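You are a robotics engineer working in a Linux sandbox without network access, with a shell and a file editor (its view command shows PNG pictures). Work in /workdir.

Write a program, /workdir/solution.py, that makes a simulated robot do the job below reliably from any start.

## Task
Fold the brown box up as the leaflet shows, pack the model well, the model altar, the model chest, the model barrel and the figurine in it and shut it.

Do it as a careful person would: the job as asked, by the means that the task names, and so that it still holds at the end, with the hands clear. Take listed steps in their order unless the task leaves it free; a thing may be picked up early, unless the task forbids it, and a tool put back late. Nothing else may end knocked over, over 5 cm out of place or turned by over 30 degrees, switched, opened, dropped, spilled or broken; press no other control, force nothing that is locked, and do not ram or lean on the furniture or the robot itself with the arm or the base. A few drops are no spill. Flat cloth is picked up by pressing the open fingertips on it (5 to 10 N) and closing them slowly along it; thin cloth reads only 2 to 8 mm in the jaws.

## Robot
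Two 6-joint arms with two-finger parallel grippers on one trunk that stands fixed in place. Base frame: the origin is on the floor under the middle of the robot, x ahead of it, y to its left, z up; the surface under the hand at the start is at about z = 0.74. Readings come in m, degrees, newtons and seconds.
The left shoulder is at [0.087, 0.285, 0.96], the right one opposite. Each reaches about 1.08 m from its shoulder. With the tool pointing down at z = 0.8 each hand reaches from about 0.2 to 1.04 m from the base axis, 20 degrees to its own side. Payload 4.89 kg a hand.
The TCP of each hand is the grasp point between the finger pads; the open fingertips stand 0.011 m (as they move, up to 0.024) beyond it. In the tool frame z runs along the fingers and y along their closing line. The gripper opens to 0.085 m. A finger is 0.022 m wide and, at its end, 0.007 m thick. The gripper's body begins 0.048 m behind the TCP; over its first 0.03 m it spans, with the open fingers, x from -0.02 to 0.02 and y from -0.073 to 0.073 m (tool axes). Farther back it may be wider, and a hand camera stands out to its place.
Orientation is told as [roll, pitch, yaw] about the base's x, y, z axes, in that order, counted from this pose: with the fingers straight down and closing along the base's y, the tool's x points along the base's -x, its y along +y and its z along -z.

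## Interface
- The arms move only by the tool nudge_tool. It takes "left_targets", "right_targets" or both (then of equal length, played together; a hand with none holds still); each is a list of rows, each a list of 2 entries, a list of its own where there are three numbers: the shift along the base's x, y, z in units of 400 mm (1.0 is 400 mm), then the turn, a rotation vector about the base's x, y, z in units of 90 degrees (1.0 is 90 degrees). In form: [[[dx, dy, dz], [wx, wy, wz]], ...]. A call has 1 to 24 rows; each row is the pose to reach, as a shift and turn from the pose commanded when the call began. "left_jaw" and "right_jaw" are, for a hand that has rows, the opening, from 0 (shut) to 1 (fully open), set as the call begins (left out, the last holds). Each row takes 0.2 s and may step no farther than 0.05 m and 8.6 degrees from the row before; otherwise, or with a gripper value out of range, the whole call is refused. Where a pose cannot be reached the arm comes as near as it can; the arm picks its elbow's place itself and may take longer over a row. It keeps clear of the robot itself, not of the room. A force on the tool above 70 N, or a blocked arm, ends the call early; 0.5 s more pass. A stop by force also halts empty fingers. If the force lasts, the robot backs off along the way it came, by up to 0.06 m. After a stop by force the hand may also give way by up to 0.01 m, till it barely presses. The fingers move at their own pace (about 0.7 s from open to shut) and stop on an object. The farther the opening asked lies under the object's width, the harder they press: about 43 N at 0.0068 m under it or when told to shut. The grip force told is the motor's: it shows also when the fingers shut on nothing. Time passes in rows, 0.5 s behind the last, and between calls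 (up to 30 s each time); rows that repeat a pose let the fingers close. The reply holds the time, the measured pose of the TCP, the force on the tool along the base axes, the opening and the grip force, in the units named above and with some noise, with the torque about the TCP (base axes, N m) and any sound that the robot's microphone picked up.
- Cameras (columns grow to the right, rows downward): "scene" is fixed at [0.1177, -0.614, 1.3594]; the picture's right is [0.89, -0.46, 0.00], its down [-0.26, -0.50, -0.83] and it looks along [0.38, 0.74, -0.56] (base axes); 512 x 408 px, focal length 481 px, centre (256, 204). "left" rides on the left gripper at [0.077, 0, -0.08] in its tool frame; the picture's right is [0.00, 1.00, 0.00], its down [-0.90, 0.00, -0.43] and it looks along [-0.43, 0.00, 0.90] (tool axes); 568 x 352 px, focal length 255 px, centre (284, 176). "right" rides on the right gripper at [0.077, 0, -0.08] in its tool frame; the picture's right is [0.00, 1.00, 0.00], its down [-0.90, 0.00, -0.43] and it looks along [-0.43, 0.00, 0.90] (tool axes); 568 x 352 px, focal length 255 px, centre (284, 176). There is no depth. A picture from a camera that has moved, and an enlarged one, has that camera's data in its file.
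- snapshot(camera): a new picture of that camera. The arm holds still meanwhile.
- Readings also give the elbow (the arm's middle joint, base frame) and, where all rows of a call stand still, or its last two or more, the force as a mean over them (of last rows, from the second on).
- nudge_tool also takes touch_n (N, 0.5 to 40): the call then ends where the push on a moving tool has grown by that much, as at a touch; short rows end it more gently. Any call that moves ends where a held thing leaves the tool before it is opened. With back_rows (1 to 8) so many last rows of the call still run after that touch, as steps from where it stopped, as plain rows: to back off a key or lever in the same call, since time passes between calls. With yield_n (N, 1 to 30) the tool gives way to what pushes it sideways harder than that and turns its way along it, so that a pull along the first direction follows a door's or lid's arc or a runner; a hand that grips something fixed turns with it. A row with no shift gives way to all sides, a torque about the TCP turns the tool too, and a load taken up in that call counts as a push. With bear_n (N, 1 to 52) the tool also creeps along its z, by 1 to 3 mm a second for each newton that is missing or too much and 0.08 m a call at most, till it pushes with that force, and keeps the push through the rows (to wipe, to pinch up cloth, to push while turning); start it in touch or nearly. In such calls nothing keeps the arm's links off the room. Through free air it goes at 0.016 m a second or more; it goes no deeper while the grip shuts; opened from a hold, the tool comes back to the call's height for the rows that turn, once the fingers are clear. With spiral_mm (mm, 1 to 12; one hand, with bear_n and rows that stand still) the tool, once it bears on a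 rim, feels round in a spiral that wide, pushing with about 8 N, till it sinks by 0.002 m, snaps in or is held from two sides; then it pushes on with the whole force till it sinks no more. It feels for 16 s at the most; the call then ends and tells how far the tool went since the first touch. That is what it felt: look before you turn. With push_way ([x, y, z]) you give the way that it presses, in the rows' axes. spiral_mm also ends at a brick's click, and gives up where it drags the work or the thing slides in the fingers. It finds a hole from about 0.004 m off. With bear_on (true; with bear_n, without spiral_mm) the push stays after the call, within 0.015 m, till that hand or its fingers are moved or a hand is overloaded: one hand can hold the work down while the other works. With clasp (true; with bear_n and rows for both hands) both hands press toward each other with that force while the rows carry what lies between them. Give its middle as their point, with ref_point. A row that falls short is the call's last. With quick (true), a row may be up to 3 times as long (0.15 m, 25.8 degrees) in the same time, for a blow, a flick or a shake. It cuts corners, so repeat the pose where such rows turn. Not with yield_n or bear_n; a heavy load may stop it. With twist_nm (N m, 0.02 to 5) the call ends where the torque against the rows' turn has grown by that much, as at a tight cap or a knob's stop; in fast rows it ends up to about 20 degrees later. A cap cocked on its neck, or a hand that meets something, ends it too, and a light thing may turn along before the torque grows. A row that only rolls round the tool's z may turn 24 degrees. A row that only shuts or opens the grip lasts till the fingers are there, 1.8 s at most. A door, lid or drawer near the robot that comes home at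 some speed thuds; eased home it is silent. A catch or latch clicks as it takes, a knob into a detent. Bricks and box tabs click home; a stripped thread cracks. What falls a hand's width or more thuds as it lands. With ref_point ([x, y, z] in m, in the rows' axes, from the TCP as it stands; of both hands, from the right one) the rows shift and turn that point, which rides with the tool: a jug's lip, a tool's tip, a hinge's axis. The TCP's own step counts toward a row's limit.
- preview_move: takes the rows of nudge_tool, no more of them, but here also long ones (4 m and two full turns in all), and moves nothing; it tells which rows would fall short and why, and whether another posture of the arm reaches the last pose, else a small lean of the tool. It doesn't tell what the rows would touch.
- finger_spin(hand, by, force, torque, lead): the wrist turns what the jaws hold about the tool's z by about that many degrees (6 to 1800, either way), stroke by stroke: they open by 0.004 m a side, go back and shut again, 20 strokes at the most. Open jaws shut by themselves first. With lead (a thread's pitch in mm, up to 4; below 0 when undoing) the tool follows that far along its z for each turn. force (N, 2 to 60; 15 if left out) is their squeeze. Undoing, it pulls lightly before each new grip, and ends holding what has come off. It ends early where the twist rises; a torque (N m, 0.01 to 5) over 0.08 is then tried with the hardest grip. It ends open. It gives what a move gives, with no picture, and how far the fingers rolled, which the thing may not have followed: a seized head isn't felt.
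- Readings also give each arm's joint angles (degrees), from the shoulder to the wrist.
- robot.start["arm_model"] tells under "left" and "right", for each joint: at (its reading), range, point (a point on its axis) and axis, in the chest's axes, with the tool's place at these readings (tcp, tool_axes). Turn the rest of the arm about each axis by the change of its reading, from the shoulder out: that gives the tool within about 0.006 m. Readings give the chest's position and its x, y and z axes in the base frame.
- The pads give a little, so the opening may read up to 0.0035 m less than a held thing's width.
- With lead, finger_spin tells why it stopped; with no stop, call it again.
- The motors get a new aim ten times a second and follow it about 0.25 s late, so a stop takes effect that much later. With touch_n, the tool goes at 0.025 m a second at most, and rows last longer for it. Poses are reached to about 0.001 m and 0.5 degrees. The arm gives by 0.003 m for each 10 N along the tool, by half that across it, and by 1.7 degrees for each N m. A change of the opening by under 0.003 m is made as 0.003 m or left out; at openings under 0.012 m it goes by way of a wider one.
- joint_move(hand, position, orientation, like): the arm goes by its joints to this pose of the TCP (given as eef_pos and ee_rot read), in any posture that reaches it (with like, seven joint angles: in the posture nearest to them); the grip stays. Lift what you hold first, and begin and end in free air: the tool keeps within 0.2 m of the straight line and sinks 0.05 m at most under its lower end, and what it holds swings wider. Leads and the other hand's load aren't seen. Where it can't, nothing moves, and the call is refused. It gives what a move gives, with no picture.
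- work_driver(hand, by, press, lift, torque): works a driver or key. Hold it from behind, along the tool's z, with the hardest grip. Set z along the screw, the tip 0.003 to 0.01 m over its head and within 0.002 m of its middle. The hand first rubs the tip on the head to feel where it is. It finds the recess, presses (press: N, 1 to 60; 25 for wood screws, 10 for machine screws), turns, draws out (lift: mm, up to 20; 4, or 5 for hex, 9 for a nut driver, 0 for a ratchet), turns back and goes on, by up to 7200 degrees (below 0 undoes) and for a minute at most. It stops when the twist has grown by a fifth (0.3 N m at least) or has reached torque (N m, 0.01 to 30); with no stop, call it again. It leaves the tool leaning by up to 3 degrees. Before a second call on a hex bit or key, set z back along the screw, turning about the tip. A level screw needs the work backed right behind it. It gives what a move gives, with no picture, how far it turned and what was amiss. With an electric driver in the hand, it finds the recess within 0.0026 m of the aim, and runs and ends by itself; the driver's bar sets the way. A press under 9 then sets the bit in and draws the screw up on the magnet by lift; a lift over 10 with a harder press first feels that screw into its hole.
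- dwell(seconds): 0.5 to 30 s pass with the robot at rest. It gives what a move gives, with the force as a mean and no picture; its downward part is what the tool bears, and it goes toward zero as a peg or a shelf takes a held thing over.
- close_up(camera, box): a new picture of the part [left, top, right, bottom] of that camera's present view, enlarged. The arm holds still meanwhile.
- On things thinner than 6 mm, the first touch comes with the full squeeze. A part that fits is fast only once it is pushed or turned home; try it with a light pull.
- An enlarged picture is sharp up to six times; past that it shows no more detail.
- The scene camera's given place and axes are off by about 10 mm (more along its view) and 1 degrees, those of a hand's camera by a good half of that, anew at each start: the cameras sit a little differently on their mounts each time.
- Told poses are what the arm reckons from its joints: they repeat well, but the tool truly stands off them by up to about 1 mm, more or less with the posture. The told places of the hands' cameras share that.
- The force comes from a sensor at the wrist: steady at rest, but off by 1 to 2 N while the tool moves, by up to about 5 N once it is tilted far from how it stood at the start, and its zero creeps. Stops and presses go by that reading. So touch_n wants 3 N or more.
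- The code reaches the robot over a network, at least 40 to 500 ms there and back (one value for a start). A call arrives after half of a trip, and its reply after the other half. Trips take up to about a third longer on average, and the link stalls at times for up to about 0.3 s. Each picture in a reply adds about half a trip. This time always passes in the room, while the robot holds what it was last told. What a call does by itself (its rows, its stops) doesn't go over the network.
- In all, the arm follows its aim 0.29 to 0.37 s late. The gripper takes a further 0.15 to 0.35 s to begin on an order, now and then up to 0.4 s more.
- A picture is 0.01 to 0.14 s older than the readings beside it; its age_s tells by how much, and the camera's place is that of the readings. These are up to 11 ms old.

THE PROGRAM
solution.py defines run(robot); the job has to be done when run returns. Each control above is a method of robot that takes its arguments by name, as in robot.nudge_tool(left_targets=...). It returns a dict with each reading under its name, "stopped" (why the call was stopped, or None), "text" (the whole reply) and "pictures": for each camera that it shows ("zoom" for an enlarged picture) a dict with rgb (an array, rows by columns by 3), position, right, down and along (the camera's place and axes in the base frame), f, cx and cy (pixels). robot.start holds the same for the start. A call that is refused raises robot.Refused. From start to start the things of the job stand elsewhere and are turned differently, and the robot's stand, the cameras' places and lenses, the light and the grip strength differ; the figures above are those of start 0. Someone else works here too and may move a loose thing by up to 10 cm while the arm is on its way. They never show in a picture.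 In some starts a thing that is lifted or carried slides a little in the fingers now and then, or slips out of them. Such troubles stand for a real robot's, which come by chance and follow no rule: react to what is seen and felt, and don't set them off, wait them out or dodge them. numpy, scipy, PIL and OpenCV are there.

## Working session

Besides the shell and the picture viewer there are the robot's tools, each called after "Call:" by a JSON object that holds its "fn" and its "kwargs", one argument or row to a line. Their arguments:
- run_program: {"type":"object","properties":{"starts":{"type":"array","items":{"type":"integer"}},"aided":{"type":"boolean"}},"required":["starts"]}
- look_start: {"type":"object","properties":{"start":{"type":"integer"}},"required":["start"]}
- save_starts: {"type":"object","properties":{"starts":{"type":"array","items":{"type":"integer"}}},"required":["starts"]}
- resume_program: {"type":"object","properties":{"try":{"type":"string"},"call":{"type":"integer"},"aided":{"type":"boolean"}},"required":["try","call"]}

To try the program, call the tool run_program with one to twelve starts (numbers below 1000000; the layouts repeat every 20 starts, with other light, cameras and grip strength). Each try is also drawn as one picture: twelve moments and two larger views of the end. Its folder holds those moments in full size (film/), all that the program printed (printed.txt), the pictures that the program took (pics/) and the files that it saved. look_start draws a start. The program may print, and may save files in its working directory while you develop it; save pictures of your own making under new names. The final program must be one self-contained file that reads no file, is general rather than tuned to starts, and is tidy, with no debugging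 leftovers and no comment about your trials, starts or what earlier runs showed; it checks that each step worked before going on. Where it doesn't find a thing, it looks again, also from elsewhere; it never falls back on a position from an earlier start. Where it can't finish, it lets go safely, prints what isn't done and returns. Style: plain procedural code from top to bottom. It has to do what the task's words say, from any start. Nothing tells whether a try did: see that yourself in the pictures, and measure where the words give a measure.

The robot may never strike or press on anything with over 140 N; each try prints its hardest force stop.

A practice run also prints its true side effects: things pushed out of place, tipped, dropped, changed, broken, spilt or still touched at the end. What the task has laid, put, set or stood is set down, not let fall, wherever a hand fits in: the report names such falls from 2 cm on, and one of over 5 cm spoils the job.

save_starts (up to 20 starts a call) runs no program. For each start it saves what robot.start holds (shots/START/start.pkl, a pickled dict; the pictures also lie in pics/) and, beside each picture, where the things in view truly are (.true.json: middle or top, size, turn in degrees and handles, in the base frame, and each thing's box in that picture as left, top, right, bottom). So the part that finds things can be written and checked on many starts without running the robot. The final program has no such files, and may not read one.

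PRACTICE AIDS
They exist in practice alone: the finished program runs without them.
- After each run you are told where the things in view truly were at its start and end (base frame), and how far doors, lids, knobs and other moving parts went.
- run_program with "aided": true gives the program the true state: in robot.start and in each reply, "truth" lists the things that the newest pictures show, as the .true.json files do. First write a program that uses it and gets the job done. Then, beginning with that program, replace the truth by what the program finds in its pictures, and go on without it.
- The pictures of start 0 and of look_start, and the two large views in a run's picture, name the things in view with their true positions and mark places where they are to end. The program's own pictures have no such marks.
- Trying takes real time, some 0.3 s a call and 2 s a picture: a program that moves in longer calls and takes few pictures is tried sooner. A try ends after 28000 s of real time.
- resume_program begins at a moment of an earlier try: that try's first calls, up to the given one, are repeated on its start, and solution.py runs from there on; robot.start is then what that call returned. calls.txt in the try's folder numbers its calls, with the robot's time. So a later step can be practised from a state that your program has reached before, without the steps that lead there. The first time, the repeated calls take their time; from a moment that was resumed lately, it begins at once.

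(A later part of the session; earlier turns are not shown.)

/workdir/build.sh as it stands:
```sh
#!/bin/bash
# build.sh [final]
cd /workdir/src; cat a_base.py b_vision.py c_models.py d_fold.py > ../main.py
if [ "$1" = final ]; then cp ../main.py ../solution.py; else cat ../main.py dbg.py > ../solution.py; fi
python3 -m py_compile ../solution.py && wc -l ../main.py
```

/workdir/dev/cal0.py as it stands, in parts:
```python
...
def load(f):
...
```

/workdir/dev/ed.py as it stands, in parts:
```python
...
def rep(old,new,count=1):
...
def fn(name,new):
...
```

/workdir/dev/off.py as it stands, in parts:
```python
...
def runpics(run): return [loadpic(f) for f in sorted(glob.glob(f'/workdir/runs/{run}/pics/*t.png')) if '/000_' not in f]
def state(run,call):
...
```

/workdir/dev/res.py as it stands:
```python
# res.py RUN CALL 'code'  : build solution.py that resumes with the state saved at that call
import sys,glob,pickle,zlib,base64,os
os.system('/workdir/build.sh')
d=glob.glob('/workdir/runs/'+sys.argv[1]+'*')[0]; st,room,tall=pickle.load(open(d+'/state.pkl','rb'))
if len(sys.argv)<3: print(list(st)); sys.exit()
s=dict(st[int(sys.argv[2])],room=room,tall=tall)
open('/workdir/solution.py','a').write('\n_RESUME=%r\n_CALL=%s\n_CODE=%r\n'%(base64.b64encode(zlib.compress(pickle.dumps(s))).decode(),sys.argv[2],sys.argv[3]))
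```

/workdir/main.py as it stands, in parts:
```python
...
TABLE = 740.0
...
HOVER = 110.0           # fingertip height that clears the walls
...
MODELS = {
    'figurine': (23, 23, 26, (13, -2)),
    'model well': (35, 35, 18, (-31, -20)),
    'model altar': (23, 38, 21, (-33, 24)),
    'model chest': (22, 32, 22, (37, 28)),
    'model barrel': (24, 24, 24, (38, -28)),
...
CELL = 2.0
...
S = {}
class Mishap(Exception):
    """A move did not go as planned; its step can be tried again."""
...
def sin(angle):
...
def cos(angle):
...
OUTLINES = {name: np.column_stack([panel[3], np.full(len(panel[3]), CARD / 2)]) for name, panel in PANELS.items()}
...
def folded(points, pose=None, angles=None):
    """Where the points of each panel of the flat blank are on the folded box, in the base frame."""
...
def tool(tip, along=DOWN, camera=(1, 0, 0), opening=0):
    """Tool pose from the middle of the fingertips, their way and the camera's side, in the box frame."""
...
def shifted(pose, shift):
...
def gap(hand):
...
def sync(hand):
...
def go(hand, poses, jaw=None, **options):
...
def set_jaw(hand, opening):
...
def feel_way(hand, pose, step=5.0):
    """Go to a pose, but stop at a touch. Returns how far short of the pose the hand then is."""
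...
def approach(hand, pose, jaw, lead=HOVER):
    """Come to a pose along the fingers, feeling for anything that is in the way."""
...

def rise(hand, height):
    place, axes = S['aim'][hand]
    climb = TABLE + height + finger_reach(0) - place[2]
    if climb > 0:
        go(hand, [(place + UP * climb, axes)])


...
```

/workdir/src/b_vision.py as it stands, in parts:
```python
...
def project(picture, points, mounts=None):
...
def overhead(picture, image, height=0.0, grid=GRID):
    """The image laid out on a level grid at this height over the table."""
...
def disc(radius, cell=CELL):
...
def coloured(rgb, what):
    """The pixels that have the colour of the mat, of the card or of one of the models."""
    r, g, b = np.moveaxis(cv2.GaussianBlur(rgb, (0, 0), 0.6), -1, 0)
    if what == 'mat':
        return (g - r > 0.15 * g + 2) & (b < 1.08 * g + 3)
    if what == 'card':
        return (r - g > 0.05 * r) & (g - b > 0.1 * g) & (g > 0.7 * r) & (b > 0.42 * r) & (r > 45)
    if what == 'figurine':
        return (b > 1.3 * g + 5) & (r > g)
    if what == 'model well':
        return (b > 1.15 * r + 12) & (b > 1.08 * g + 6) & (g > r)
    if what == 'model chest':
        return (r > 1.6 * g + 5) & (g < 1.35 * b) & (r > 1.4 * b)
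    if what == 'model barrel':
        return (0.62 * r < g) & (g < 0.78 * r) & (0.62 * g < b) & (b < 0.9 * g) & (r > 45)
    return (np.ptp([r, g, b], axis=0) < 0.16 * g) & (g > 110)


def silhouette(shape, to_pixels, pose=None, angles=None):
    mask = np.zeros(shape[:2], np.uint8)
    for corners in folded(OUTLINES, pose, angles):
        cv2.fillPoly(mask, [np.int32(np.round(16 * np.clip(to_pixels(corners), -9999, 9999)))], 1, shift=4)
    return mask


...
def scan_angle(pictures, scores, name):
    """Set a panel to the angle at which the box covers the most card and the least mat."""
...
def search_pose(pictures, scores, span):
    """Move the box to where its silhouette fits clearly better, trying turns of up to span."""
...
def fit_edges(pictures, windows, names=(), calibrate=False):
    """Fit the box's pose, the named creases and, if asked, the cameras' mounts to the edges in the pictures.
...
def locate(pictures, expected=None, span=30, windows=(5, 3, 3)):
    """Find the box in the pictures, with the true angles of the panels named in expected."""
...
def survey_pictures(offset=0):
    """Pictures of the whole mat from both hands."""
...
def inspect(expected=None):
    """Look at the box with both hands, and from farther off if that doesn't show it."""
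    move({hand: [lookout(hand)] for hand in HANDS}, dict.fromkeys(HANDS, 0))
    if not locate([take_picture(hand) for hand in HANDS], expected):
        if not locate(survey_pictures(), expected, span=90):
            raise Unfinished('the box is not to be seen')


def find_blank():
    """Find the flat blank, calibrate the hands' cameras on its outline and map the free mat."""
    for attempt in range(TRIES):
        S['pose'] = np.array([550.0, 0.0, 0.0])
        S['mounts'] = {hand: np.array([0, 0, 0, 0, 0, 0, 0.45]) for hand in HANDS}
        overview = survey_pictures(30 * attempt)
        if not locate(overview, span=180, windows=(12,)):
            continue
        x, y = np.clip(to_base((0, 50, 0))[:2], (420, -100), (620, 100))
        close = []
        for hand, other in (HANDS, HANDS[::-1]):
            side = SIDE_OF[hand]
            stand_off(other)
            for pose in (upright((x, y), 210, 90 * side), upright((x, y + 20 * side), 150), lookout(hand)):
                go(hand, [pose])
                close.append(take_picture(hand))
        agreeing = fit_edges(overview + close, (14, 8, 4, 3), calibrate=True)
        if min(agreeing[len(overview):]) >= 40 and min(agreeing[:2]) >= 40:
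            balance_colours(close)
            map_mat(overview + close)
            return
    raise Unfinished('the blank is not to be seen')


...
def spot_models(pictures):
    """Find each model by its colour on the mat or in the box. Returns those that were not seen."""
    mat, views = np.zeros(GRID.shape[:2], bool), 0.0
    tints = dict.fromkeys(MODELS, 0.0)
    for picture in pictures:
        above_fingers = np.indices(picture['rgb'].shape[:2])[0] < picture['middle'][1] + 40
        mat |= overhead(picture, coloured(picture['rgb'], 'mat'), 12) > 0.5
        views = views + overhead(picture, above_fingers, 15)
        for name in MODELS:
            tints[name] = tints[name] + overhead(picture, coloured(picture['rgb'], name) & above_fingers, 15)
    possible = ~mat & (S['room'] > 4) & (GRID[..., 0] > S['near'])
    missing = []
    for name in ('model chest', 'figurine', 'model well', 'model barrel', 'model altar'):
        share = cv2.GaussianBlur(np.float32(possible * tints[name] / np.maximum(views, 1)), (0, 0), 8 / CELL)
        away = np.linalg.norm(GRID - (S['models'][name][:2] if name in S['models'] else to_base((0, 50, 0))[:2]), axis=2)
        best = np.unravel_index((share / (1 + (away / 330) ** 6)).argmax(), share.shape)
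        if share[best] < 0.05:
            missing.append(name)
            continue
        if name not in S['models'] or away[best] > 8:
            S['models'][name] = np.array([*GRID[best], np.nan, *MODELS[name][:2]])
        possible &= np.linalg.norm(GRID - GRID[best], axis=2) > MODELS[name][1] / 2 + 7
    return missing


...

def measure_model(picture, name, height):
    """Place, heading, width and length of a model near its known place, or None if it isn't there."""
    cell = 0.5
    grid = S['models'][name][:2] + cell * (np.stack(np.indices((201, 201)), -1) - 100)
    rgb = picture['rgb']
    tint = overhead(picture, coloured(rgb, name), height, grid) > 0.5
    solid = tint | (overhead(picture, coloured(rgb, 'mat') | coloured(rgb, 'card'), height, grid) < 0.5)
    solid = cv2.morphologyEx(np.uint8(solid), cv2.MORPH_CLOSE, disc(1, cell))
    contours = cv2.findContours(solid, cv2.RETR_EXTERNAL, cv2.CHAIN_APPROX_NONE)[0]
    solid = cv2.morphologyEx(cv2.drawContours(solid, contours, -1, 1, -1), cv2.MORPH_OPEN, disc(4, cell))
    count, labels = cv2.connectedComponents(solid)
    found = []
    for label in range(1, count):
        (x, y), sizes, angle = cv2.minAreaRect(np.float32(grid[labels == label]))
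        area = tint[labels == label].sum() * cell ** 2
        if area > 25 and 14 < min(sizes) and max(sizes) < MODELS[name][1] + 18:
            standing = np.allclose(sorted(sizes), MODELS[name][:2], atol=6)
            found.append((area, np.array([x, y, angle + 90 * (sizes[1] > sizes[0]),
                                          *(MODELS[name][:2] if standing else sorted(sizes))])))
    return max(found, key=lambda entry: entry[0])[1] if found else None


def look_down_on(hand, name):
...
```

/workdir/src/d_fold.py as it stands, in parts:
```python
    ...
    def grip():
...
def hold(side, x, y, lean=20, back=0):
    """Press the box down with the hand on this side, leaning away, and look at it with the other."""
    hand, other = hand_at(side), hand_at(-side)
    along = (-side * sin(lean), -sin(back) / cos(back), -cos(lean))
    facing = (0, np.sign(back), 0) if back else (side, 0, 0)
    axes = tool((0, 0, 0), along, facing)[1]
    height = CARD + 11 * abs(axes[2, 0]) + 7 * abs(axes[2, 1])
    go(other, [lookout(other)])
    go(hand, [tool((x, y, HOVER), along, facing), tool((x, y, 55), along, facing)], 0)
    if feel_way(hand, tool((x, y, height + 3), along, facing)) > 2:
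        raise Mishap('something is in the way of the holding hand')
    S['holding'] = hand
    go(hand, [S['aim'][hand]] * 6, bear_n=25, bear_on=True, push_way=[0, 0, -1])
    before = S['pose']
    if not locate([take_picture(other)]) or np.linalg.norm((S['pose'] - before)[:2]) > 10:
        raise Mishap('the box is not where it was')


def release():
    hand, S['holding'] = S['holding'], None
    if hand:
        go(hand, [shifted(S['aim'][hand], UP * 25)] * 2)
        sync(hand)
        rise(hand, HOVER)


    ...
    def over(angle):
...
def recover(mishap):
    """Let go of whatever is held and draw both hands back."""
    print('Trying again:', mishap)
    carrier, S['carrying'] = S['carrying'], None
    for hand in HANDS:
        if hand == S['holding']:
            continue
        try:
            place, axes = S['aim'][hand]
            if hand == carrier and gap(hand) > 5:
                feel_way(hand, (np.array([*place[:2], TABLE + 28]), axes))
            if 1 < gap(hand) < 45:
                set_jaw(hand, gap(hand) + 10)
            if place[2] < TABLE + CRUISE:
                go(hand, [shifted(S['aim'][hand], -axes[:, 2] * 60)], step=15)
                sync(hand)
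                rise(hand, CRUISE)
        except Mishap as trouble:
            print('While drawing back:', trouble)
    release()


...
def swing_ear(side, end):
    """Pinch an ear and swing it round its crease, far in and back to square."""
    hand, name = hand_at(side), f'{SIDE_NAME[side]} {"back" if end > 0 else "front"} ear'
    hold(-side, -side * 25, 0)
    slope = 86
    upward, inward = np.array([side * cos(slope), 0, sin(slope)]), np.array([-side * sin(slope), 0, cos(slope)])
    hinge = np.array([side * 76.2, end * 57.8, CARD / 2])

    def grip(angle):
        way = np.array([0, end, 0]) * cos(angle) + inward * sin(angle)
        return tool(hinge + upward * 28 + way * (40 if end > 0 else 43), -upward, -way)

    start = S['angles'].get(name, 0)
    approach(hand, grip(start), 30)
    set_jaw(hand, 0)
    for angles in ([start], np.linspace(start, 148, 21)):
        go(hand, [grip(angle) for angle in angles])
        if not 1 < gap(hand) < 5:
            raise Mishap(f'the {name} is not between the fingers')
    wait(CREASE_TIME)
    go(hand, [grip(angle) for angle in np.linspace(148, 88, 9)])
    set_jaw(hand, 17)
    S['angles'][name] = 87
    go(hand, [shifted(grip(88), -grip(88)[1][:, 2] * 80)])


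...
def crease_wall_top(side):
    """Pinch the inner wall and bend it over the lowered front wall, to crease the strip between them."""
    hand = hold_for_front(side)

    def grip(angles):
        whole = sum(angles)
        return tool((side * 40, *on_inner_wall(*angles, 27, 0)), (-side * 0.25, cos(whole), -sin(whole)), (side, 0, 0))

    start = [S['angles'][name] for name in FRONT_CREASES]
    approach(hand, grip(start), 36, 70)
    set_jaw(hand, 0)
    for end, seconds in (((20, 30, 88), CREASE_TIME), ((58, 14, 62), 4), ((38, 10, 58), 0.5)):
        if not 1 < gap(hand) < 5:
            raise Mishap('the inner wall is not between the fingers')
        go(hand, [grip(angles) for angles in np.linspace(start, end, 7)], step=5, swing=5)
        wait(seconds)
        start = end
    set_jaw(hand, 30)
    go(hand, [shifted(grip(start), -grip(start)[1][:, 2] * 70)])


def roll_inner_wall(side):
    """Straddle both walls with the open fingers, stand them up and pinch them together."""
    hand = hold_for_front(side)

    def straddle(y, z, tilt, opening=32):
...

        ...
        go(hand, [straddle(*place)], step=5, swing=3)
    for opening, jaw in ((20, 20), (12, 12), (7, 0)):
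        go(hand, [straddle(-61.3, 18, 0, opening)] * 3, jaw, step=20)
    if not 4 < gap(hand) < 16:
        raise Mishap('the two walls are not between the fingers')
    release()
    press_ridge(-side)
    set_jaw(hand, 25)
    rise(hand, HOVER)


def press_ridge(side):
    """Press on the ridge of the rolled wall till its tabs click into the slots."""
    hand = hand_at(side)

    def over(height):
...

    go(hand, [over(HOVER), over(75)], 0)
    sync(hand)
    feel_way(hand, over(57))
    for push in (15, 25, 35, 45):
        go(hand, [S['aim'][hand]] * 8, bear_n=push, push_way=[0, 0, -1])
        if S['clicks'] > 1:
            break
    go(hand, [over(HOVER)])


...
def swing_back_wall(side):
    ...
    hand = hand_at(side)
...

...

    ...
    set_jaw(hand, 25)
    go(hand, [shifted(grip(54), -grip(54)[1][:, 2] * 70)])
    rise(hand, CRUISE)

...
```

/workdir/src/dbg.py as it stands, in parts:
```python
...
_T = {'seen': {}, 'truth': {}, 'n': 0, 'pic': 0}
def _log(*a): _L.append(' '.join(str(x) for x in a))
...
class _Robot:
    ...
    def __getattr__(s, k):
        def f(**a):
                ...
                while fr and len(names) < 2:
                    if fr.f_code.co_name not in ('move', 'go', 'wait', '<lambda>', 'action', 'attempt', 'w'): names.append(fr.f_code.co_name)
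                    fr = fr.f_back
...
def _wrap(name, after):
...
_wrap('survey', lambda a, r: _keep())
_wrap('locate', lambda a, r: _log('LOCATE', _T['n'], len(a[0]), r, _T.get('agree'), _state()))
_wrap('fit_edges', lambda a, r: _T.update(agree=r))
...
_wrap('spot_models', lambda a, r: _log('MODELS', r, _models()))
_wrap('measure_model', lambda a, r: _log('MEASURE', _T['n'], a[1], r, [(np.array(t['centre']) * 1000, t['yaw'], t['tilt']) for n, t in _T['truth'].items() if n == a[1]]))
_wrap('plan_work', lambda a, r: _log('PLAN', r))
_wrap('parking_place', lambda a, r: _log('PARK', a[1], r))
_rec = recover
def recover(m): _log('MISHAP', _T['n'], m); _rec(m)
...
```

View /tmp/m.png

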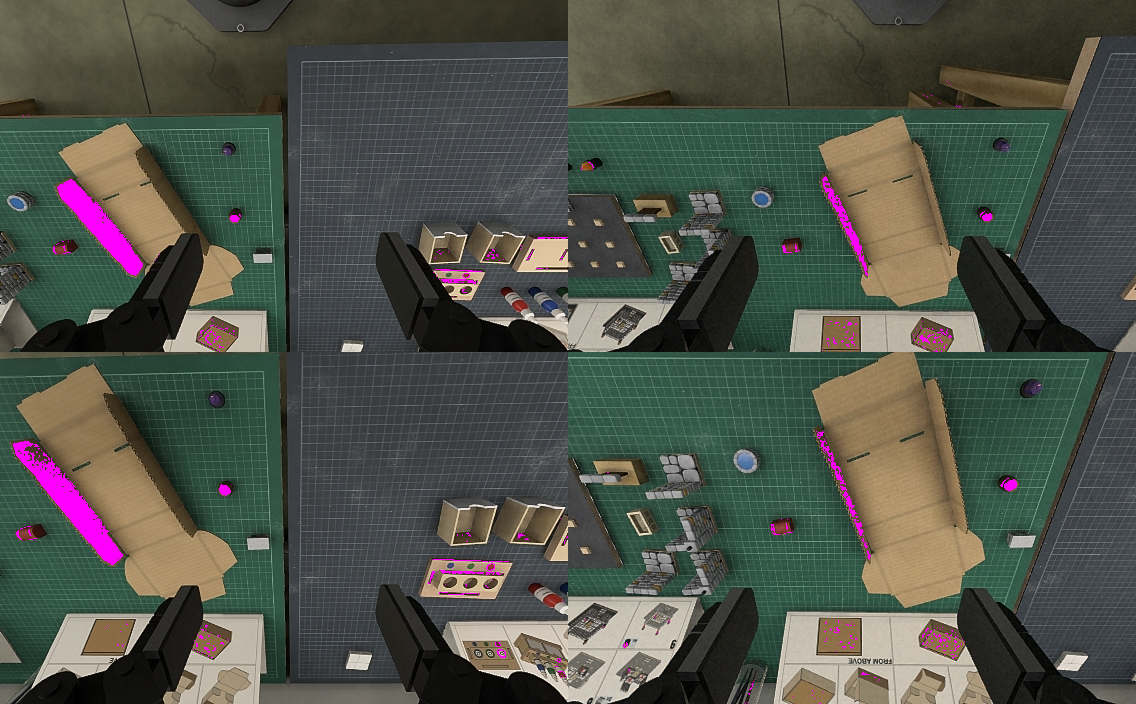

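```bash
cd /workdir; cat > /tmp/p.py <<'EOF'
import sys; sys.path.insert(0,'/workdir/dev')
from ed import *
fn('silhouette','''def silhouette(shape, to_pixels, pose=None, angles=None, above=-np.inf):
    """Mask of the box's panels, or of those alone that reach above some height."""
    mask = np.zeros(shape[:2], np.uint8)
    for corners in folded(OUTLINES, pose, angles):
        if corners[:, 2].max() > TABLE + above:
            cv2.fillPoly(mask, [np.int32(np.round(16 * np.clip(to_pixels(corners), -9999, 9999)))], 1, shift=4)
    return mask


def behind_walls(picture):
    """The pixels that show a raised panel of the box."""
    walls = silhouette(picture['rgb'].shape, lambda points: project(picture, points), above=12)
    return cv2.dilate(walls, disc(3, 1)) > 0''')
fn('locate','''def locate(pictures, expected=None, span=30, windows=(5, 3, 3), least=100):
    """Find the box in the pictures, with the true angles of the panels named in expected."""
    expected = expected or {}
    S['angles'].update(expected)
    before = S['pose'], dict(S['angles'])
    scores = [overhead(picture, 1.3 * coloured(picture['rgb'], 'card') - 0.7 * coloured(picture['rgb'], 'mat') - 0.3)
              for picture in pictures]
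    for name in expected:
        scan_angle(pictures, scores, name)
    search_pose(pictures, scores, span)
    for name in expected:
        scan_angle(pictures, scores, name)
    if np.mean(fit_edges(pictures, windows, list(expected))) >= least:
        return True
    S['pose'], S['angles'] = before
    return False''')
rep("locate(overview, span=180, windows=(12,))","locate(overview, span=180, windows=(12,), least=10)")
rep("locate(survey_pictures(), expected, span=90)","locate(survey_pictures(), expected, span=180)")
rep("""        above_fingers = np.indices(picture['rgb'].shape[:2])[0] < picture['middle'][1] + 40
""","""        clear = (np.indices(picture['rgb'].shape[:2])[0] < picture['middle'][1] + 40) & ~behind_walls(picture)
""")
rep("overhead(picture, above_fingers, 15)","overhead(picture, clear, 15)")
rep("coloured(picture['rgb'], name) & above_fingers, 15)","coloured(picture['rgb'], name) & clear, 15)")
rep("""        share = cv2.GaussianBlur(np.float32(possible * tints[name] / np.maximum(views, 1)), (0, 0), 8 / CELL)
""","""        share = np.float32(possible * tints[name] / np.maximum(views, 1))
        share = cv2.GaussianBlur(share, (0, 0), 8 / CELL) - cv2.GaussianBlur(share, (0, 0), 20 / CELL)
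""")
rep("if share[best] < 0.05:","if share[best] < 0.04:")
rep("""    rgb = picture['rgb']
    tint = overhead(picture, coloured(rgb, name), height, grid) > 0.5
    solid = tint | (overhead(picture, coloured(rgb, 'mat') | coloured(rgb, 'card'), height, grid) < 0.5)
""","""    rgb, walls = picture['rgb'], behind_walls(picture)
    tint = overhead(picture, coloured(rgb, name) & ~walls, height, grid) > 0.5
    solid = tint | (overhead(picture, coloured(rgb, 'mat') | coloured(rgb, 'card') | walls, height, grid) < 0.5)
""")
rep("""    for opening, jaw in ((20, 20), (12, 12), (7, 0)):
        go(hand, [straddle(-61.3, 18, 0, opening)] * 3, jaw, step=20)
    if not 4 < gap(hand) < 16:
        raise Mishap('the two walls are not between the fingers')
    release()
    press_ridge(-side)
    set_jaw(hand, 25)
    rise(hand, HOVER)
""","""    for opening, height in ((20, 18), (13, 16), (13, 8), (9, 8)):
        go(hand, [straddle(-58.4 - opening / 2 + min(opening, 10) / 2, height, 0, 0)] * 3, opening, step=20)
    release()
    press_ridge(-side)
    set_jaw(hand, 70)
    rise(hand, HOVER)
""")
EOF
python3 /tmp/p.py; grep -n -A22 "^def roll_inner_wall" src/d_fold.py
```

```text
315:def roll_inner_wall(side):
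316-    """Straddle both walls with the open fingers, stand them up and pinch them together."""
317-    hand = hold_for_front(side)
318-
319-    def straddle(y, z, tilt, opening=32):
320-        return tool((side * 40, y + opening / 2 * cos(tilt), z + opening / 2 * sin(tilt)),
321-                    (0, sin(tilt), -cos(tilt)), (side, 0, 0), opening)
322-
323-    go(hand, [straddle(-145, HOVER + 10, 35), straddle(-145, 40, 35)], 32, step=20)
324-    for place in ((-124, 38, 35), (-100, 44, 35), (-86, 44, 35), (-71, 38, 35), (-62, 32, 35), (-62, 27, 20), (-62, 22, 8)):
325-        go(hand, [straddle(*place)], step=5, swing=3)
326-    for opening, height in ((20, 18), (13, 16), (13, 8), (9, 8)):
327-        go(hand, [straddle(-58.4 - opening / 2 + min(opening, 10) / 2, height, 0, 0)] * 3, opening, step=20)
328-    release()
329-    press_ridge(-side)
330-    set_jaw(hand, 70)
331-    rise(hand, HOVER)
332-
333-
334-def press_ridge(side):
335-    """Press on the ridge of the rolled wall till its tabs click into the slots."""
336-    hand = hand_at(side)
337-
```

```bash
cd /workdir; cat > /tmp/p.py <<'EOF'
import sys; sys.path.insert(0,'/workdir/dev')
from ed import *
rep("""    for opening, height in ((20, 18), (13, 16), (13, 8), (9, 8)):
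        go(hand, [straddle(-58.4 - opening / 2 + min(opening, 10) / 2, height, 0, 0)] * 3, opening, step=20)
""","""    for y, z, opening in ((-61.5, 18, 20), (-62, 16, 13), (-62.5, 8, 13), (-63, 8, 9)):
        go(hand, [straddle(y, z, 0, opening)] * 3, opening, step=20)
""")
rep("""    for push in (15, 25, 35, 45):
        go(hand, [S['aim'][hand]] * 8, bear_n=push, push_way=[0, 0, -1])
        if S['clicks'] > 1:
            break
    go(hand, [over(HOVER)])
""","""    S['holding'] = hand
    for push in (15, 22, 30, 40):
        go(hand, [S['aim'][hand]] * 8, bear_n=push, push_way=[0, 0, -1])
        if S['clicks'] > 1:
            break
    release()
""")
EOF
python3 /tmp/p.py; python3 dev/res.py 039_start13; grep -n "crease_wall_top\|LOCATE" runs/039_start13/log.txt | sed -n 14,32p | cut -c1-120
```

```text
1362 ../main.py
[32, 53, 72, 91, 100, 111, 178, 197, 218, 257, 267, 277, 287, 297, 307, 317, 327, 337, 347]
157:LOCATE 178 2 True [386, 372] pose [516.   70.9 -88.5] ls:87/85 rs:87/85 rfe:87/88 rbe:87/88 lfe:87/88 lbe:87/88 true
162:LOCATE 183 1 True [376] pose [515.2  71.7 -88.6] ls:87/85 rs:87/85 rfe:87/88 rbe:87/88 lfe:87/88 lbe:87/88 true [515
175:LOCATE 197 2 True [338, 333] pose [518.5  71.3 -89. ] ls:87/85 rs:87/85 rfe:87/88 rbe:87/88 lfe:87/88 lbe:87/88 fw:3
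180:LOCATE 202 1 True [343] pose [518.2  72.  -89. ] ls:87/85 rs:87/85 rfe:87/88 rbe:87/88 lfe:87/88 lbe:87/88 fw:36/38 
181:  203 t426 approach<crease_wall_top l(-52.1 -139.7 101.2) F(-0 0 1) o36.0
183:  205 t431 set_jaw<crease_wall_top l(-40.2 -115.3 56.9) F(-0 1 1) o2.4
184:  206 t437 crease_wall_top<fold_front l(-40.2 -90.5 41.7) F(-0 -3 4) o2.4 fw:24 iw:101 lfe:91 wt:14
185:  207 t445 crease_wall_top<fold_front l(-40.4 -90.0 41.6) F(-1 -2 2) o2.4 r(22.1 16.4 4.8) F(1 -5 23) o0.0
186:  208 t448 crease_wall_top<fold_front l(-40.3 -68.7 67.0) F(-3 -1 -0) o2.4 fw:60 iw:68 lfe:88 wt:6
187:  209 t453 crease_wall_top<fold_front l(-40.2 -68.7 67.1) F(-3 -0 0) o2.4 r(22.0 16.7 4.8) F(0 -5 26) o0.0
188:  210 t456 crease_wall_top<fold_front l(-40.3 -93.9 61.5) F(1 1 1) o2.4 fw:40 iw:62
189:  211 t458 crease_wall_top<fold_front l(-40.3 -94.1 61.5) F(-1 1 -1) o2.4 r(21.9 16.8 4.8) F(1 -4 26) o0.0
190:  212 t460 set_jaw<crease_wall_top l(-40.4 -94.4 62.3) F(-0 0 0) o29.9
191:  213 t461 crease_wall_top<fold_front l(-57.4 -75.3 126.8) F(-0 0 0) o29.9
195:LOCATE 218 2 True [342, 339] pose [519.6  71.6 -88.9] ls:87/85 rs:87/85 rfe:87/88 rbe:87/88 lfe:87/88 lbe:87/88 fw:3
200:LOCATE 223 1 True [330] pose [519.4  72.  -89. ] ls:87/85 rs:87/85 rfe:87/88 rbe:87/88 lfe:87/88 lbe:87/88 fw:36/39 
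224:LOCATE 248 2 False [1, 0] pose [ 871.8   -6.  -175.4] ls:87/88 rs:87/88 rfe:87/90 rbe:87/87 lfe:87/90 lbe:87/88 fw:0
228:LOCATE 257 6 True [27, 10, 75, 67, 34, 17] pose [698.  147.1  91.6] ls:87 rs:87 rfe:87 rbe:87 lfe:87 lbe:87/87 fw:0 
233:LOCATE 262 1 False [49] pose [665.7 125.6  74.2] ls:87/85 rs:87/85 rfe:87 rbe:87/87 lfe:87 lbe:87/87 fw:0 wt:112 iw:
```

```bash
cd /workdir; python3 dev/res.py 039_start13 218 'front,lid,packing=plan_work()
fold_front(); prepare(lid, LID_ZONES); fold_wings_and_flap(); bring(packing); raise_back_wall(); pack_models(); inspect(); shut_lid()'
```

```text
1362 ../main.py
```

Call:
{"fn": "resume_program", "kwargs": {
  "try": "039_start13",
  "call": 218,
  "aided": true
}}

```text
start 13: the program ran to its end; ended at 1039 s after 315 calls; force stops 0; side effects: none; picture: runs/040_start13/film.png
truly, at the start (base frame, m): brown box middle [0.511, 0.152, 0.741], turned -71.0 degrees; model well middle [0.351, -0.032, 0.749], turned -153.0 degrees; brown box inside top [0.512, 0.152, 0.742], turned -71.0 degrees; model altar middle [0.336, 0.327, 0.75], turned -100.0 degrees; model chest middle [0.36, -0.107, 0.751], turned 177.0 degrees; model barrel middle [0.429, 0.302, 0.752], turned -136.0 degrees; figurine middle [0.337, 0.229, 0.753], turned -127.0 degrees; brown box right side middle [0.543, 0.057, 0.741], turned to -0.0 degrees (shut 90.0, open 0.0); small caddy drawer middle [0.54, 0.665, 0.761], turned -86.0 degrees; brown box right front ear middle [0.461, 0.029, 0.741], turned to -0.0 degrees (shut 90.0, open 0.0); brown box right back ear middle [0.623, 0.085, 0.741], turned to 0.0 degrees (shut 90.0, open 0.0); crypt corner tile middle [0.55, -0.235, 0.777], turned -86.0 degrees; crypt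 corner tile middle [0.635, -0.235, 0.777], turned -84.0 degrees; brown box front wall middle [0.43, 0.124, 0.741], turned to -0.0 degrees (shut 90.0, open 0.0); brown box right lid wing middle [0.699, 0.122, 0.741], turned to 0.0 degrees (shut 90.0, open 0.0); crypt wall tile middle [0.465, -0.235, 0.771], turned -87.0 degrees
truly, at the end (base frame, m): brown box middle [0.486, 0.068, 0.741], turned -89.0 degrees; model well middle [0.464, 0.104, 0.751], turned -153.0 degrees; brown box inside top [0.487, 0.068, 0.742], turned -89.0 degrees; model altar middle [0.508, 0.105, 0.753], turned -179.0 degrees; model chest middle [0.514, 0.03, 0.753], turned -180.0 degrees; model barrel middle [0.459, 0.031, 0.754], turned -134.0 degrees; figurine middle [0.485, 0.058, 0.755], turned -126.0 degrees; brown box lid flap middle [0.659, 0.07, 0.871], turned to 61.2 degrees (shut 90.0, open 0.0); brown box left lid wing middle [0.612, 0.142, 0.828], turned to 88.1 degrees (shut 90.0, open 0.0); art brush middle [0.912, -0.195, 0.866], turned 159.0 degrees; brown box lid middle [0.623, 0.07, 0.813], turned to 0.5 degrees (shut 90.0, open 0.0); art brush middle [0.913, -0.213, 0.866], turned -152.0 degrees; art brush middle [0.919, -0.186, 0.866], turned 128.0 degrees; art brush middle [0.923, -0.221, 0.864], turned -155.0 degrees; brown box right lid wing middle [0.614, -0.004, 0.828], turned to 85.9 degrees (shut 90.0, open 0.0); box leaflet middle [0.881, 0.096, 0.873], turned -89.0 degrees
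truly, parts that move: brown box right side turns from 90 (shut) to 0 (open) degrees: -0 at the start, -0 to 143.1 on the way, 88.9 at the end; brown box right front ear turns from 90 (shut) to 0 (open) degrees: -0 at the start, -16.2 to 148.3 on the way, 89.6 at the end; brown box right back ear turns from 90 (shut) to 0 (open) degrees: 0 at the start, -16.1 to 147.8 on the way, 87.6 at the end; brown box front wall turns from 90 (shut) to 0 (open) degrees: -0 at the start, -0.2 to 90.6 on the way, 89.5 at the end; brown box right lid wing turns from 90 (shut) to 0 (open) degrees: 0 at the start, 0 to 149.5 on the way, 85.9 at the end; brown box left front ear turns from 90 (shut) to 0 (open) degrees: -0 at the start, -14.2 to 148.1 on the way, 89.6 at the end; brown box wall top turns from 90 (shut) to 0 (open) degrees: -0 at the start, -0 to 82.7 on the way, 82.2 at the end; brown box inner wall turns from 90 (shut) to 0 (open) degrees: -0 at the start, -0 to 124.9 on the way, 96.9 at the end
Trying again: the model barrel is not where it was
Trying again: the model barrel is not where it was
Trying again: the model barrel is not where it was
Trying again: the model barrel is not where it was
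Trying again: the model barrel is not where it was
Trying again: the model barrel is not where it was
Trying again: the model barrel is not where it was
STOPPED the model barrel could not be packed
```

```bash
cd /workdir; python3 dev/sm.py 040 | cut -c1-210; grep -B8 -A10 -m1 "press_ridge" runs/040*/log.txt | cut -c1-200
```

```text
== 040_start13 STOPPED the model barrel could not be packed
PLAN (array([516.,  68., -90.]), array([484.,  68., -90.]), array([484.,  68., -90.])) 
MISHAP 444 the model barrel is not where it was <<  443 t940 look_down_on<pack_models r(39.4 48.8 160.5) F(-0 -1 1) o85.3
MISHAP 458 the model barrel is not where it was <<  457 t956 look_down_on<pack_models r(38.9 49.2 159.8) F(0 -0 0) o85.3
MISHAP 471 the model barrel is not where it was <<  470 t970 look_down_on<pack_models r(38.7 48.5 159.6) F(1 -1 0) o85.3
MISHAP 484 the model barrel is not where it was <<  483 t984 look_down_on<pack_models r(39.1 48.9 159.3) F(0 -0 0) o85.3
MISHAP 497 the model barrel is not where it was <<  496 t998 look_down_on<pack_models r(38.1 48.8 159.7) F(1 -1 0) o85.3
MISHAP 510 the model barrel is not where it was <<  509 t1014 look_down_on<pack_models r(39.0 48.8 160.0) F(-0 -1 1) o85.3
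MISHAP 523 the model barrel is not where it was <<  522 t1029 look_down_on<pack_models r(38.5 49.0 160.3) F(-0 -0 0) o85.3
STOPPED the model barrel could not be packed 
END pose [485.9 real 257
  231 t495 roll_inner_wall<fold_front l(-40.4 -44.9 24.9) F(0 0 4) o32.3 iw:120 wt:13
  232 t498 roll_inner_wall<fold_front l(-40.2 -50.9 19.2) F(-0 -3 5) o20.7 iw:125 wt:30
  233 t500 roll_inner_wall<fold_front l(-40.0 -54.4 15.9) F(2 1 2) o14.3 wt:43
  234 t501 roll_inner_wall<fold_front l(-40.1 -54.6 9.7) F(-0 2 -1) o13.3 ls:88 rs:88 wt:47 >>stopped in row 3 (left hand): the held thing left the tool; the commanded pose is now the measured one
  235 t502 roll_inner_wall<fold_front l(-40.1 -55.1 9.5) F(0 2 1) o12.9
  236 t504 roll_inner_wall<fold_front l(-40.2 -57.4 8.4) F(-0 3 -2) o8.8 wt:54
  237 t506 release<roll_inner_wall r(22.5 14.7 20.5) F(-1 -1 -1) o0.0 iw:122
  238 t507 rise<release r(22.8 14.6 111.8) F(-1 -1 -1) o0.0
  239 t511 press_ridge<roll_inner_wall r(38.4 -57.0 74.9) F(-1 -1 0) o0.0
  240 t512 feel_way<press_ridge r(37.2 -56.6 57.1) F(-0 -1 0) o0.0
  241 t515 press_ridge<roll_inner_wall r(37.3 -55.3 52.5) F(-0 -1 15) o0.0 iw:97 wt:83 >>heard: click, click
  242 t516 release<press_ridge r(37.9 -57.1 70.7) F(-0 -1 0) o0.0
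  243 t517 rise<release r(37.6 -57.1 110.6) F(-1 -1 -1) o0.0
  244 t520 set_jaw<roll_inner_wall l(-40.3 -57.7 16.4) F(-1 0 0) o70.0
  245 t521 rise<roll_inner_wall l(-43.9 -59.6 106.5) F(-4 3 -28) o70.0
  246 t524 inspect<fold_front l(-126.1 81.4 210.9) F(0 0 1) o0.0 r(121.8 77.0 211.5) F(-1 -1 -1) o0.0
LOCATE 248 2 True [348, 351] pose [519.9  71.6 -88.8] ls:87/89 rs:87/89 rfe:87/90 rbe:87/88 lfe:87/90 lbe:87/88 fw:90 wt:75/82 iw:92 true [519.  71.] -89.0
  249 t528 survey_pictures<survey l(-100.6 -128.4 318.6) F(-1 -0 0) o85.3 r(238.6 -135.0 318.2) F(-0 0 -1) o85.3
  252 t530 survey_pictures<survey l(-97.9 26.8 318.2) F(-1 0 -0) o85.3 r(242.1 20.4 319.0) F(-0 -0 -0) o85.3
```

```bash
cd /workdir; cat > solution.py <<'EOF'
import cv2, numpy as np
def run(robot):
    r=robot.start
    print(r['left_eef_pos'],r['left_ee_rot'],r['left_force'],r['left_moment'],r['right_eef_pos'],r['right_ee_rot'],r['right_force'],r['right_moment'])
    p=robot.close_up(camera='scene',box=[90,20,290,220])['pictures']['zoom']
    cv2.imwrite('z.png',p['rgb'][...,::-1])
EOF
```

```text
(no output)
```

Call:
{"fn": "resume_program", "kwargs": {
  "try": "040_start13",
  "call": 245
}}

```text
start 13: the program ran to its end; ended at 521 s after 1 calls; force stops 0; side effects: none; picture: runs/041_start13/film.png
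truly, at the start (base frame, m): brown box middle [0.511, 0.152, 0.741], turned -71.0 degrees; model well middle [0.351, -0.032, 0.749], turned -153.0 degrees; brown box inside top [0.512, 0.152, 0.742], turned -71.0 degrees; model altar middle [0.336, 0.327, 0.75], turned -100.0 degrees; model chest middle [0.36, -0.107, 0.751], turned 177.0 degrees; model barrel middle [0.429, 0.302, 0.752], turned -136.0 degrees; figurine middle [0.337, 0.229, 0.753], turned -127.0 degrees; brown box right side middle [0.543, 0.057, 0.741], turned to -0.0 degrees (shut 90.0, open 0.0); small caddy drawer middle [0.54, 0.665, 0.761], turned -86.0 degrees; brown box right front ear middle [0.461, 0.029, 0.741], turned to -0.0 degrees (shut 90.0, open 0.0); brown box right back ear middle [0.623, 0.085, 0.741], turned to 0.0 degrees (shut 90.0, open 0.0); crypt corner tile middle [0.55, -0.235, 0.777], turned -86.0 degrees; crypt corner tile middle [0.635, -0.235, 0.777], turned -84.0 degrees; brown box front wall middle [0.43, 0.124, 0.741], turned to -0.0 degrees (shut 90.0, open 0.0); brown box right lid wing middle [0.699, 0.122, 0.741], turned to 0.0 degrees (shut 90.0, open 0.0); crypt wall tile middle [0.465, -0.235, 0.771], turned -87.0 degrees
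truly, at the end (base frame, m): brown box middle [0.519, 0.071, 0.741], turned -89.0 degrees; model well middle [0.415, -0.074, 0.749], turned -153.0 degrees; brown box inside top [0.521, 0.071, 0.743], turned -89.0 degrees; model altar middle [0.336, 0.327, 0.75], turned -100.0 degrees; model chest middle [0.36, -0.107, 0.751], turned 177.0 degrees; model barrel middle [0.429, 0.302, 0.752], turned -136.0 degrees; figurine middle [0.337, 0.229, 0.753], turned -127.0 degrees; brown box wall top middle [0.461, 0.07, 0.79], turned to 82.5 degrees (shut 90.0, open 0.0); brown box left front ear middle [0.461, 0.117, 0.766], turned to 89.6 degrees (shut 90.0, open 0.0); brown box inner wall middle [0.465, 0.07, 0.767], turned to 96.6 degrees (shut 90.0, open 0.0); brown box front wall middle [0.459, 0.07, 0.766], turned to 89.5 degrees (shut 90.0, open 0.0); brown box left side middle [0.518, 0.147, 0.766], turned to 89.0 degrees (shut 90.0, open 0.0); brown box right front ear middle [0.462, 0.022, 0.766], turned to 89.6 degrees (shut 90.0, open 0.0); brown box right side middle [0.521, -0.006, 0.766], turned to 89.0 degrees (shut 90.0, open 0.0); brown box left back ear middle [0.577, 0.122, 0.766], turned to 87.9 degrees (shut 90.0, open 0.0); brown box right back ear middle [0.579, 0.022, 0.766], turned to 87.5 degrees (shut 90.0, open 0.0)
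truly, parts that move: brown box right side turns from 90 (shut) to 0 (open) degrees: -0 at the start, -0 to 89 on the way, 89 at the end; brown box right front ear turns from 90 (shut) to 0 (open) degrees: -0 at the start, -0 to 90 on the way, 89.6 at the end; brown box right back ear turns from 90 (shut) to 0 (open) degrees: 0 at the start, 0 to 87.5 on the way, 87.5 at the end; brown box front wall turns from 90 (shut) to 0 (open) degrees: -0 at the start, -0 to 90.6 on the way, 89.5 at the end; brown box right lid wing turns from 90 (shut) to 0 (open) degrees: 0 at the start, 0 to 0.1 on the way, 0.1 at the end; brown box left back ear turns from 90 (shut) to 0 (open) degrees: 87.9 at the start, 87.9 to 87.9 on the way, 87.9 at the end; brown box left side turns from 90 (shut) to 0 (open) degrees: 85 at the start, 84.9 to 89 on the way, 89 at the end; brown box left lid wing turns from 90 (shut) to 0 (open) degrees: -0 at the start, -0 to -0 on the way, -0 at the end
[0.4593, 0.1142, 0.8629] [-0.4, 2.3, -88.6] [3.2, 4.0, -28.0] [1.09, 0.04, 0.18] [0.4647, 0.0289, 0.8868] [-0.4, -13.9, 91.5] [-5.3, -2.6, 27.7] [0.94, -0.08, 0.06]
```

View /workdir/runs/041_start13/z.png

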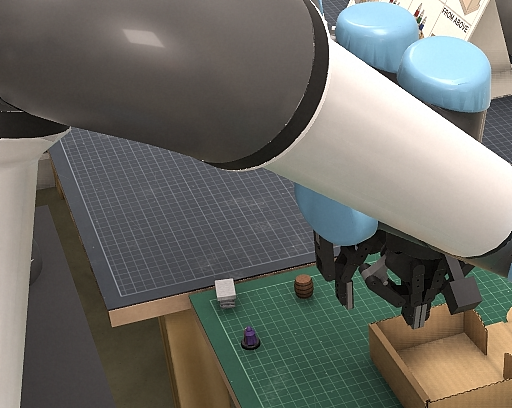

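```bash
cd /workdir; cat > /tmp/p.py <<'EOF'
import sys; sys.path.insert(0,'/workdir/dev')
from ed import *
rep("return tool((side * 38, -57, height), (-side * sin(12), 0, -cos(12)), (side, 0, 0))","return tool((side * 45, -57, height), (-side * sin(20), 0, -cos(20)), (side, 0, 0))")
rep("return tool((side * 40, y + opening / 2","return tool((side * 43, y + opening / 2")
rep("""    go(hand, [over(HOVER), over(75)], 0)
    sync(hand)
    feel_way(hand, over(57))
""","""    approach(hand, over(61), 0, 80)
""")
fn('release','''def release():
    hand, S['holding'] = S['holding'], None
    if hand:
        withdraw(hand, 25)
        sync(hand)
        withdraw(hand, 100)''')
rep('''def rise(hand, height):''','''def withdraw(hand, distance, **options):
    """Draw the hand back along its fingers."""
    place, axes = S['aim'][hand]
    go(hand, [(place - axes[:, 2] * distance, axes)], **options)


def rise(hand, height):''')
rep("go(hand, [shifted(S['aim'][hand], -axes[:, 2] * 60)], step=15)","withdraw(hand, 60, step=15)")
rep("go(hand, [shifted(grip(88), -grip(88)[1][:, 2] * 80)])","withdraw(hand, 80)")
rep("go(hand, [shifted(grip(start), -grip(start)[1][:, 2] * 70)])","withdraw(hand, 70)")
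rep("go(hand, [shifted(grip(54), -grip(54)[1][:, 2] * 70)])","withdraw(hand, 70)")
s=open('src/dbg.py').read()
s=s.replace("_wrap('plan_work'","_wrap('take_picture', lambda a, r: _T.update(pic=_T['pic'] + 1))\n_wrap('plan_work'")
s=s.replace("_log('MEASURE', _T['n'],","_log('MEASURE', _T['n'], 'pic', _T['pic'] - 1,").replace("_log('LOCATE', _T['n'], len(a[0]),","_log('LOCATE', _T['n'], 'pic', _T['pic'] - len(a[0]), len(a[0]),")
s=s.replace("('move', 'go', 'wait',","('move', 'go', 'wait', 'withdraw',")
open('src/dbg.py','w').write(s)
EOF
python3 /tmp/p.py; ./build.sh; cat > /tmp/t.py <<'EOF'
import sys; sys.path.insert(0,'/workdir/dev')
from off import *
ks=state('040_start13',533) if 0 else None
st=pickle.load(open('/workdir/runs/040_start13/state.pkl','rb'))[0]; print(list(st)); state('040_start13',list(st)[-2])
P=runpics('040_start13'); p=P[-7]; print(p['file'],S['models']['model barrel'])
im=np.uint8(np.clip(p['rgb'],0,255)); m=coloured(p['rgb'],'model barrel'); c=coloured(p['rgb'],'card'); w=behind_walls(p)
o=im.copy(); o[c]=(0,255,255); o[m]=(255,0,255); o[w]//=2
cv2.imwrite('/tmp/m.png',cv2.resize(np.hstack([im[:200,170:420],o[:200,170:420]])[...,::-1],None,fx=2.2,fy=2.2))
EOF
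python3 /tmp/t.py
```

```text
1366 ../main.py
[248, 257, 268, 287, 306, 325, 344, 353, 455, 468, 481, 494, 507, 520, 533]
/workdir/runs/040_start13/pics/580_right.png [458.3  31.6   0.6  24.   24. ]
```

View /tmp/m.png

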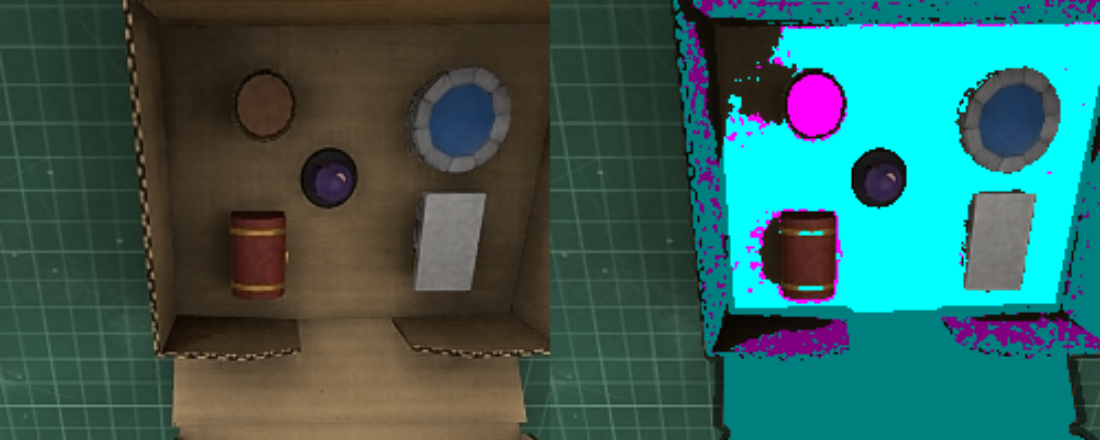

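```bash
cd /workdir; cat > /tmp/p.py <<'EOF'
import sys; sys.path.insert(0,'/workdir/dev')
from ed import *
fn('measure_model','''def measure_model(picture, name, height):
    """Place, heading, width and length of a model near its known place, or None if it isn't there."""
    cell = 0.5
    grid = S['models'][name][:2] + cell * (np.stack(np.indices((201, 201)), -1) - 100)
    rgb, walls = picture['rgb'], behind_walls(picture)
    tint = overhead(picture, coloured(rgb, name) & ~walls, height, grid) > 0.5
    tint = cv2.morphologyEx(np.uint8(tint), cv2.MORPH_OPEN, disc(1.5, cell))
    ground = overhead(picture, coloured(rgb, 'mat') | coloured(rgb, 'shaded card') | walls, height, grid) > 0.5
    rim = cv2.dilate(tint, disc(11 if name in ('figurine', 'model well') else 3, cell))
    solid = cv2.morphologyEx(tint | rim & ~ground, cv2.MORPH_CLOSE, disc(2, cell))
    contours = cv2.findContours(solid, cv2.RETR_EXTERNAL, cv2.CHAIN_APPROX_NONE)[0]
    solid = cv2.morphologyEx(cv2.drawContours(solid, contours, -1, 1, -1), cv2.MORPH_OPEN, disc(4, cell))
    count, labels = cv2.connectedComponents(solid)
    found = []
    for label in range(1, count):
        (x, y), sizes, angle = cv2.minAreaRect(np.float32(grid[labels == label]))
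        area = tint[labels == label].sum() * cell ** 2
        if area > 25 and 14 < min(sizes) and max(sizes) < MODELS[name][1] + 18:
            standing = np.allclose(sorted(sizes), MODELS[name][:2], atol=6)
            found.append((area, np.array([x, y, angle + 90 * (sizes[1] > sizes[0]),
                                          *(MODELS[name][:2] if standing else sorted(sizes))])))
    return max(found, key=lambda entry: entry[0])[1] if found else None''')
rep("""    if what == 'figurine':
        return (b >""","""    if what == 'shaded card':
        return (r > 1.08 * g) & (g > 1.15 * b) & (g > 0.62 * r) & (r > 18)
    if what == 'figurine':
        return (b >""")
s=open('src/dbg.py').read()
s=s.replace("_rec = recover","""_CASES = []
def _case(name):
    g = globals()[name]
    def w(*a):
        _CASES.append((name, _T['n'], _T['pic'], a[1:], _copy.deepcopy({k: S[k] for k in ('pose', 'angles', 'models', 'mounts', 'gains', 'near')}), {n: t for n, t in _T['truth'].items() if n in MODELS}))
        return g(*a)
    globals()[name] = w
_case('measure_model'); _case('spot_models')
_rec = recover""")
s+="    _pickle.dump(_CASES, open('cases.pkl', 'wb'))\n"
open('src/dbg.py','w').write(s)
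EOF
python3 /tmp/p.py; ./build.sh; cat >> /tmp/t.py <<'EOF'
for n in MODELS:
    print(n, S['models'][n], measure_model(p,n,MODELS[n][2]))
EOF
python3 /tmp/t.py
```

```text
1370 ../main.py
[248, 257, 268, 287, 306, 325, 344, 353, 455, 468, 481, 494, 507, 520, 533]
/workdir/runs/040_start13/pics/580_right.png [458.3  31.6   0.6  24.   24. ]
figurine [486.5  59.4  90.   23.   23. ] [484.   56.7  90.   23.   23. ]
model well [464.4 106.   72.6  35.   35. ] [465.4 104.8  45.   35.   35. ]
model altar [507.5 108.  180.   23.   38. ] [508.7 105.5 180.   23.   38. ]
model chest [514.8  26.3 180.   32.   33. ] [510.8  31.  180.   22.   32. ]
model barrel [458.3  31.6   0.6  24.   24. ] [459.6  32.8  45.   24.   24. ]
```

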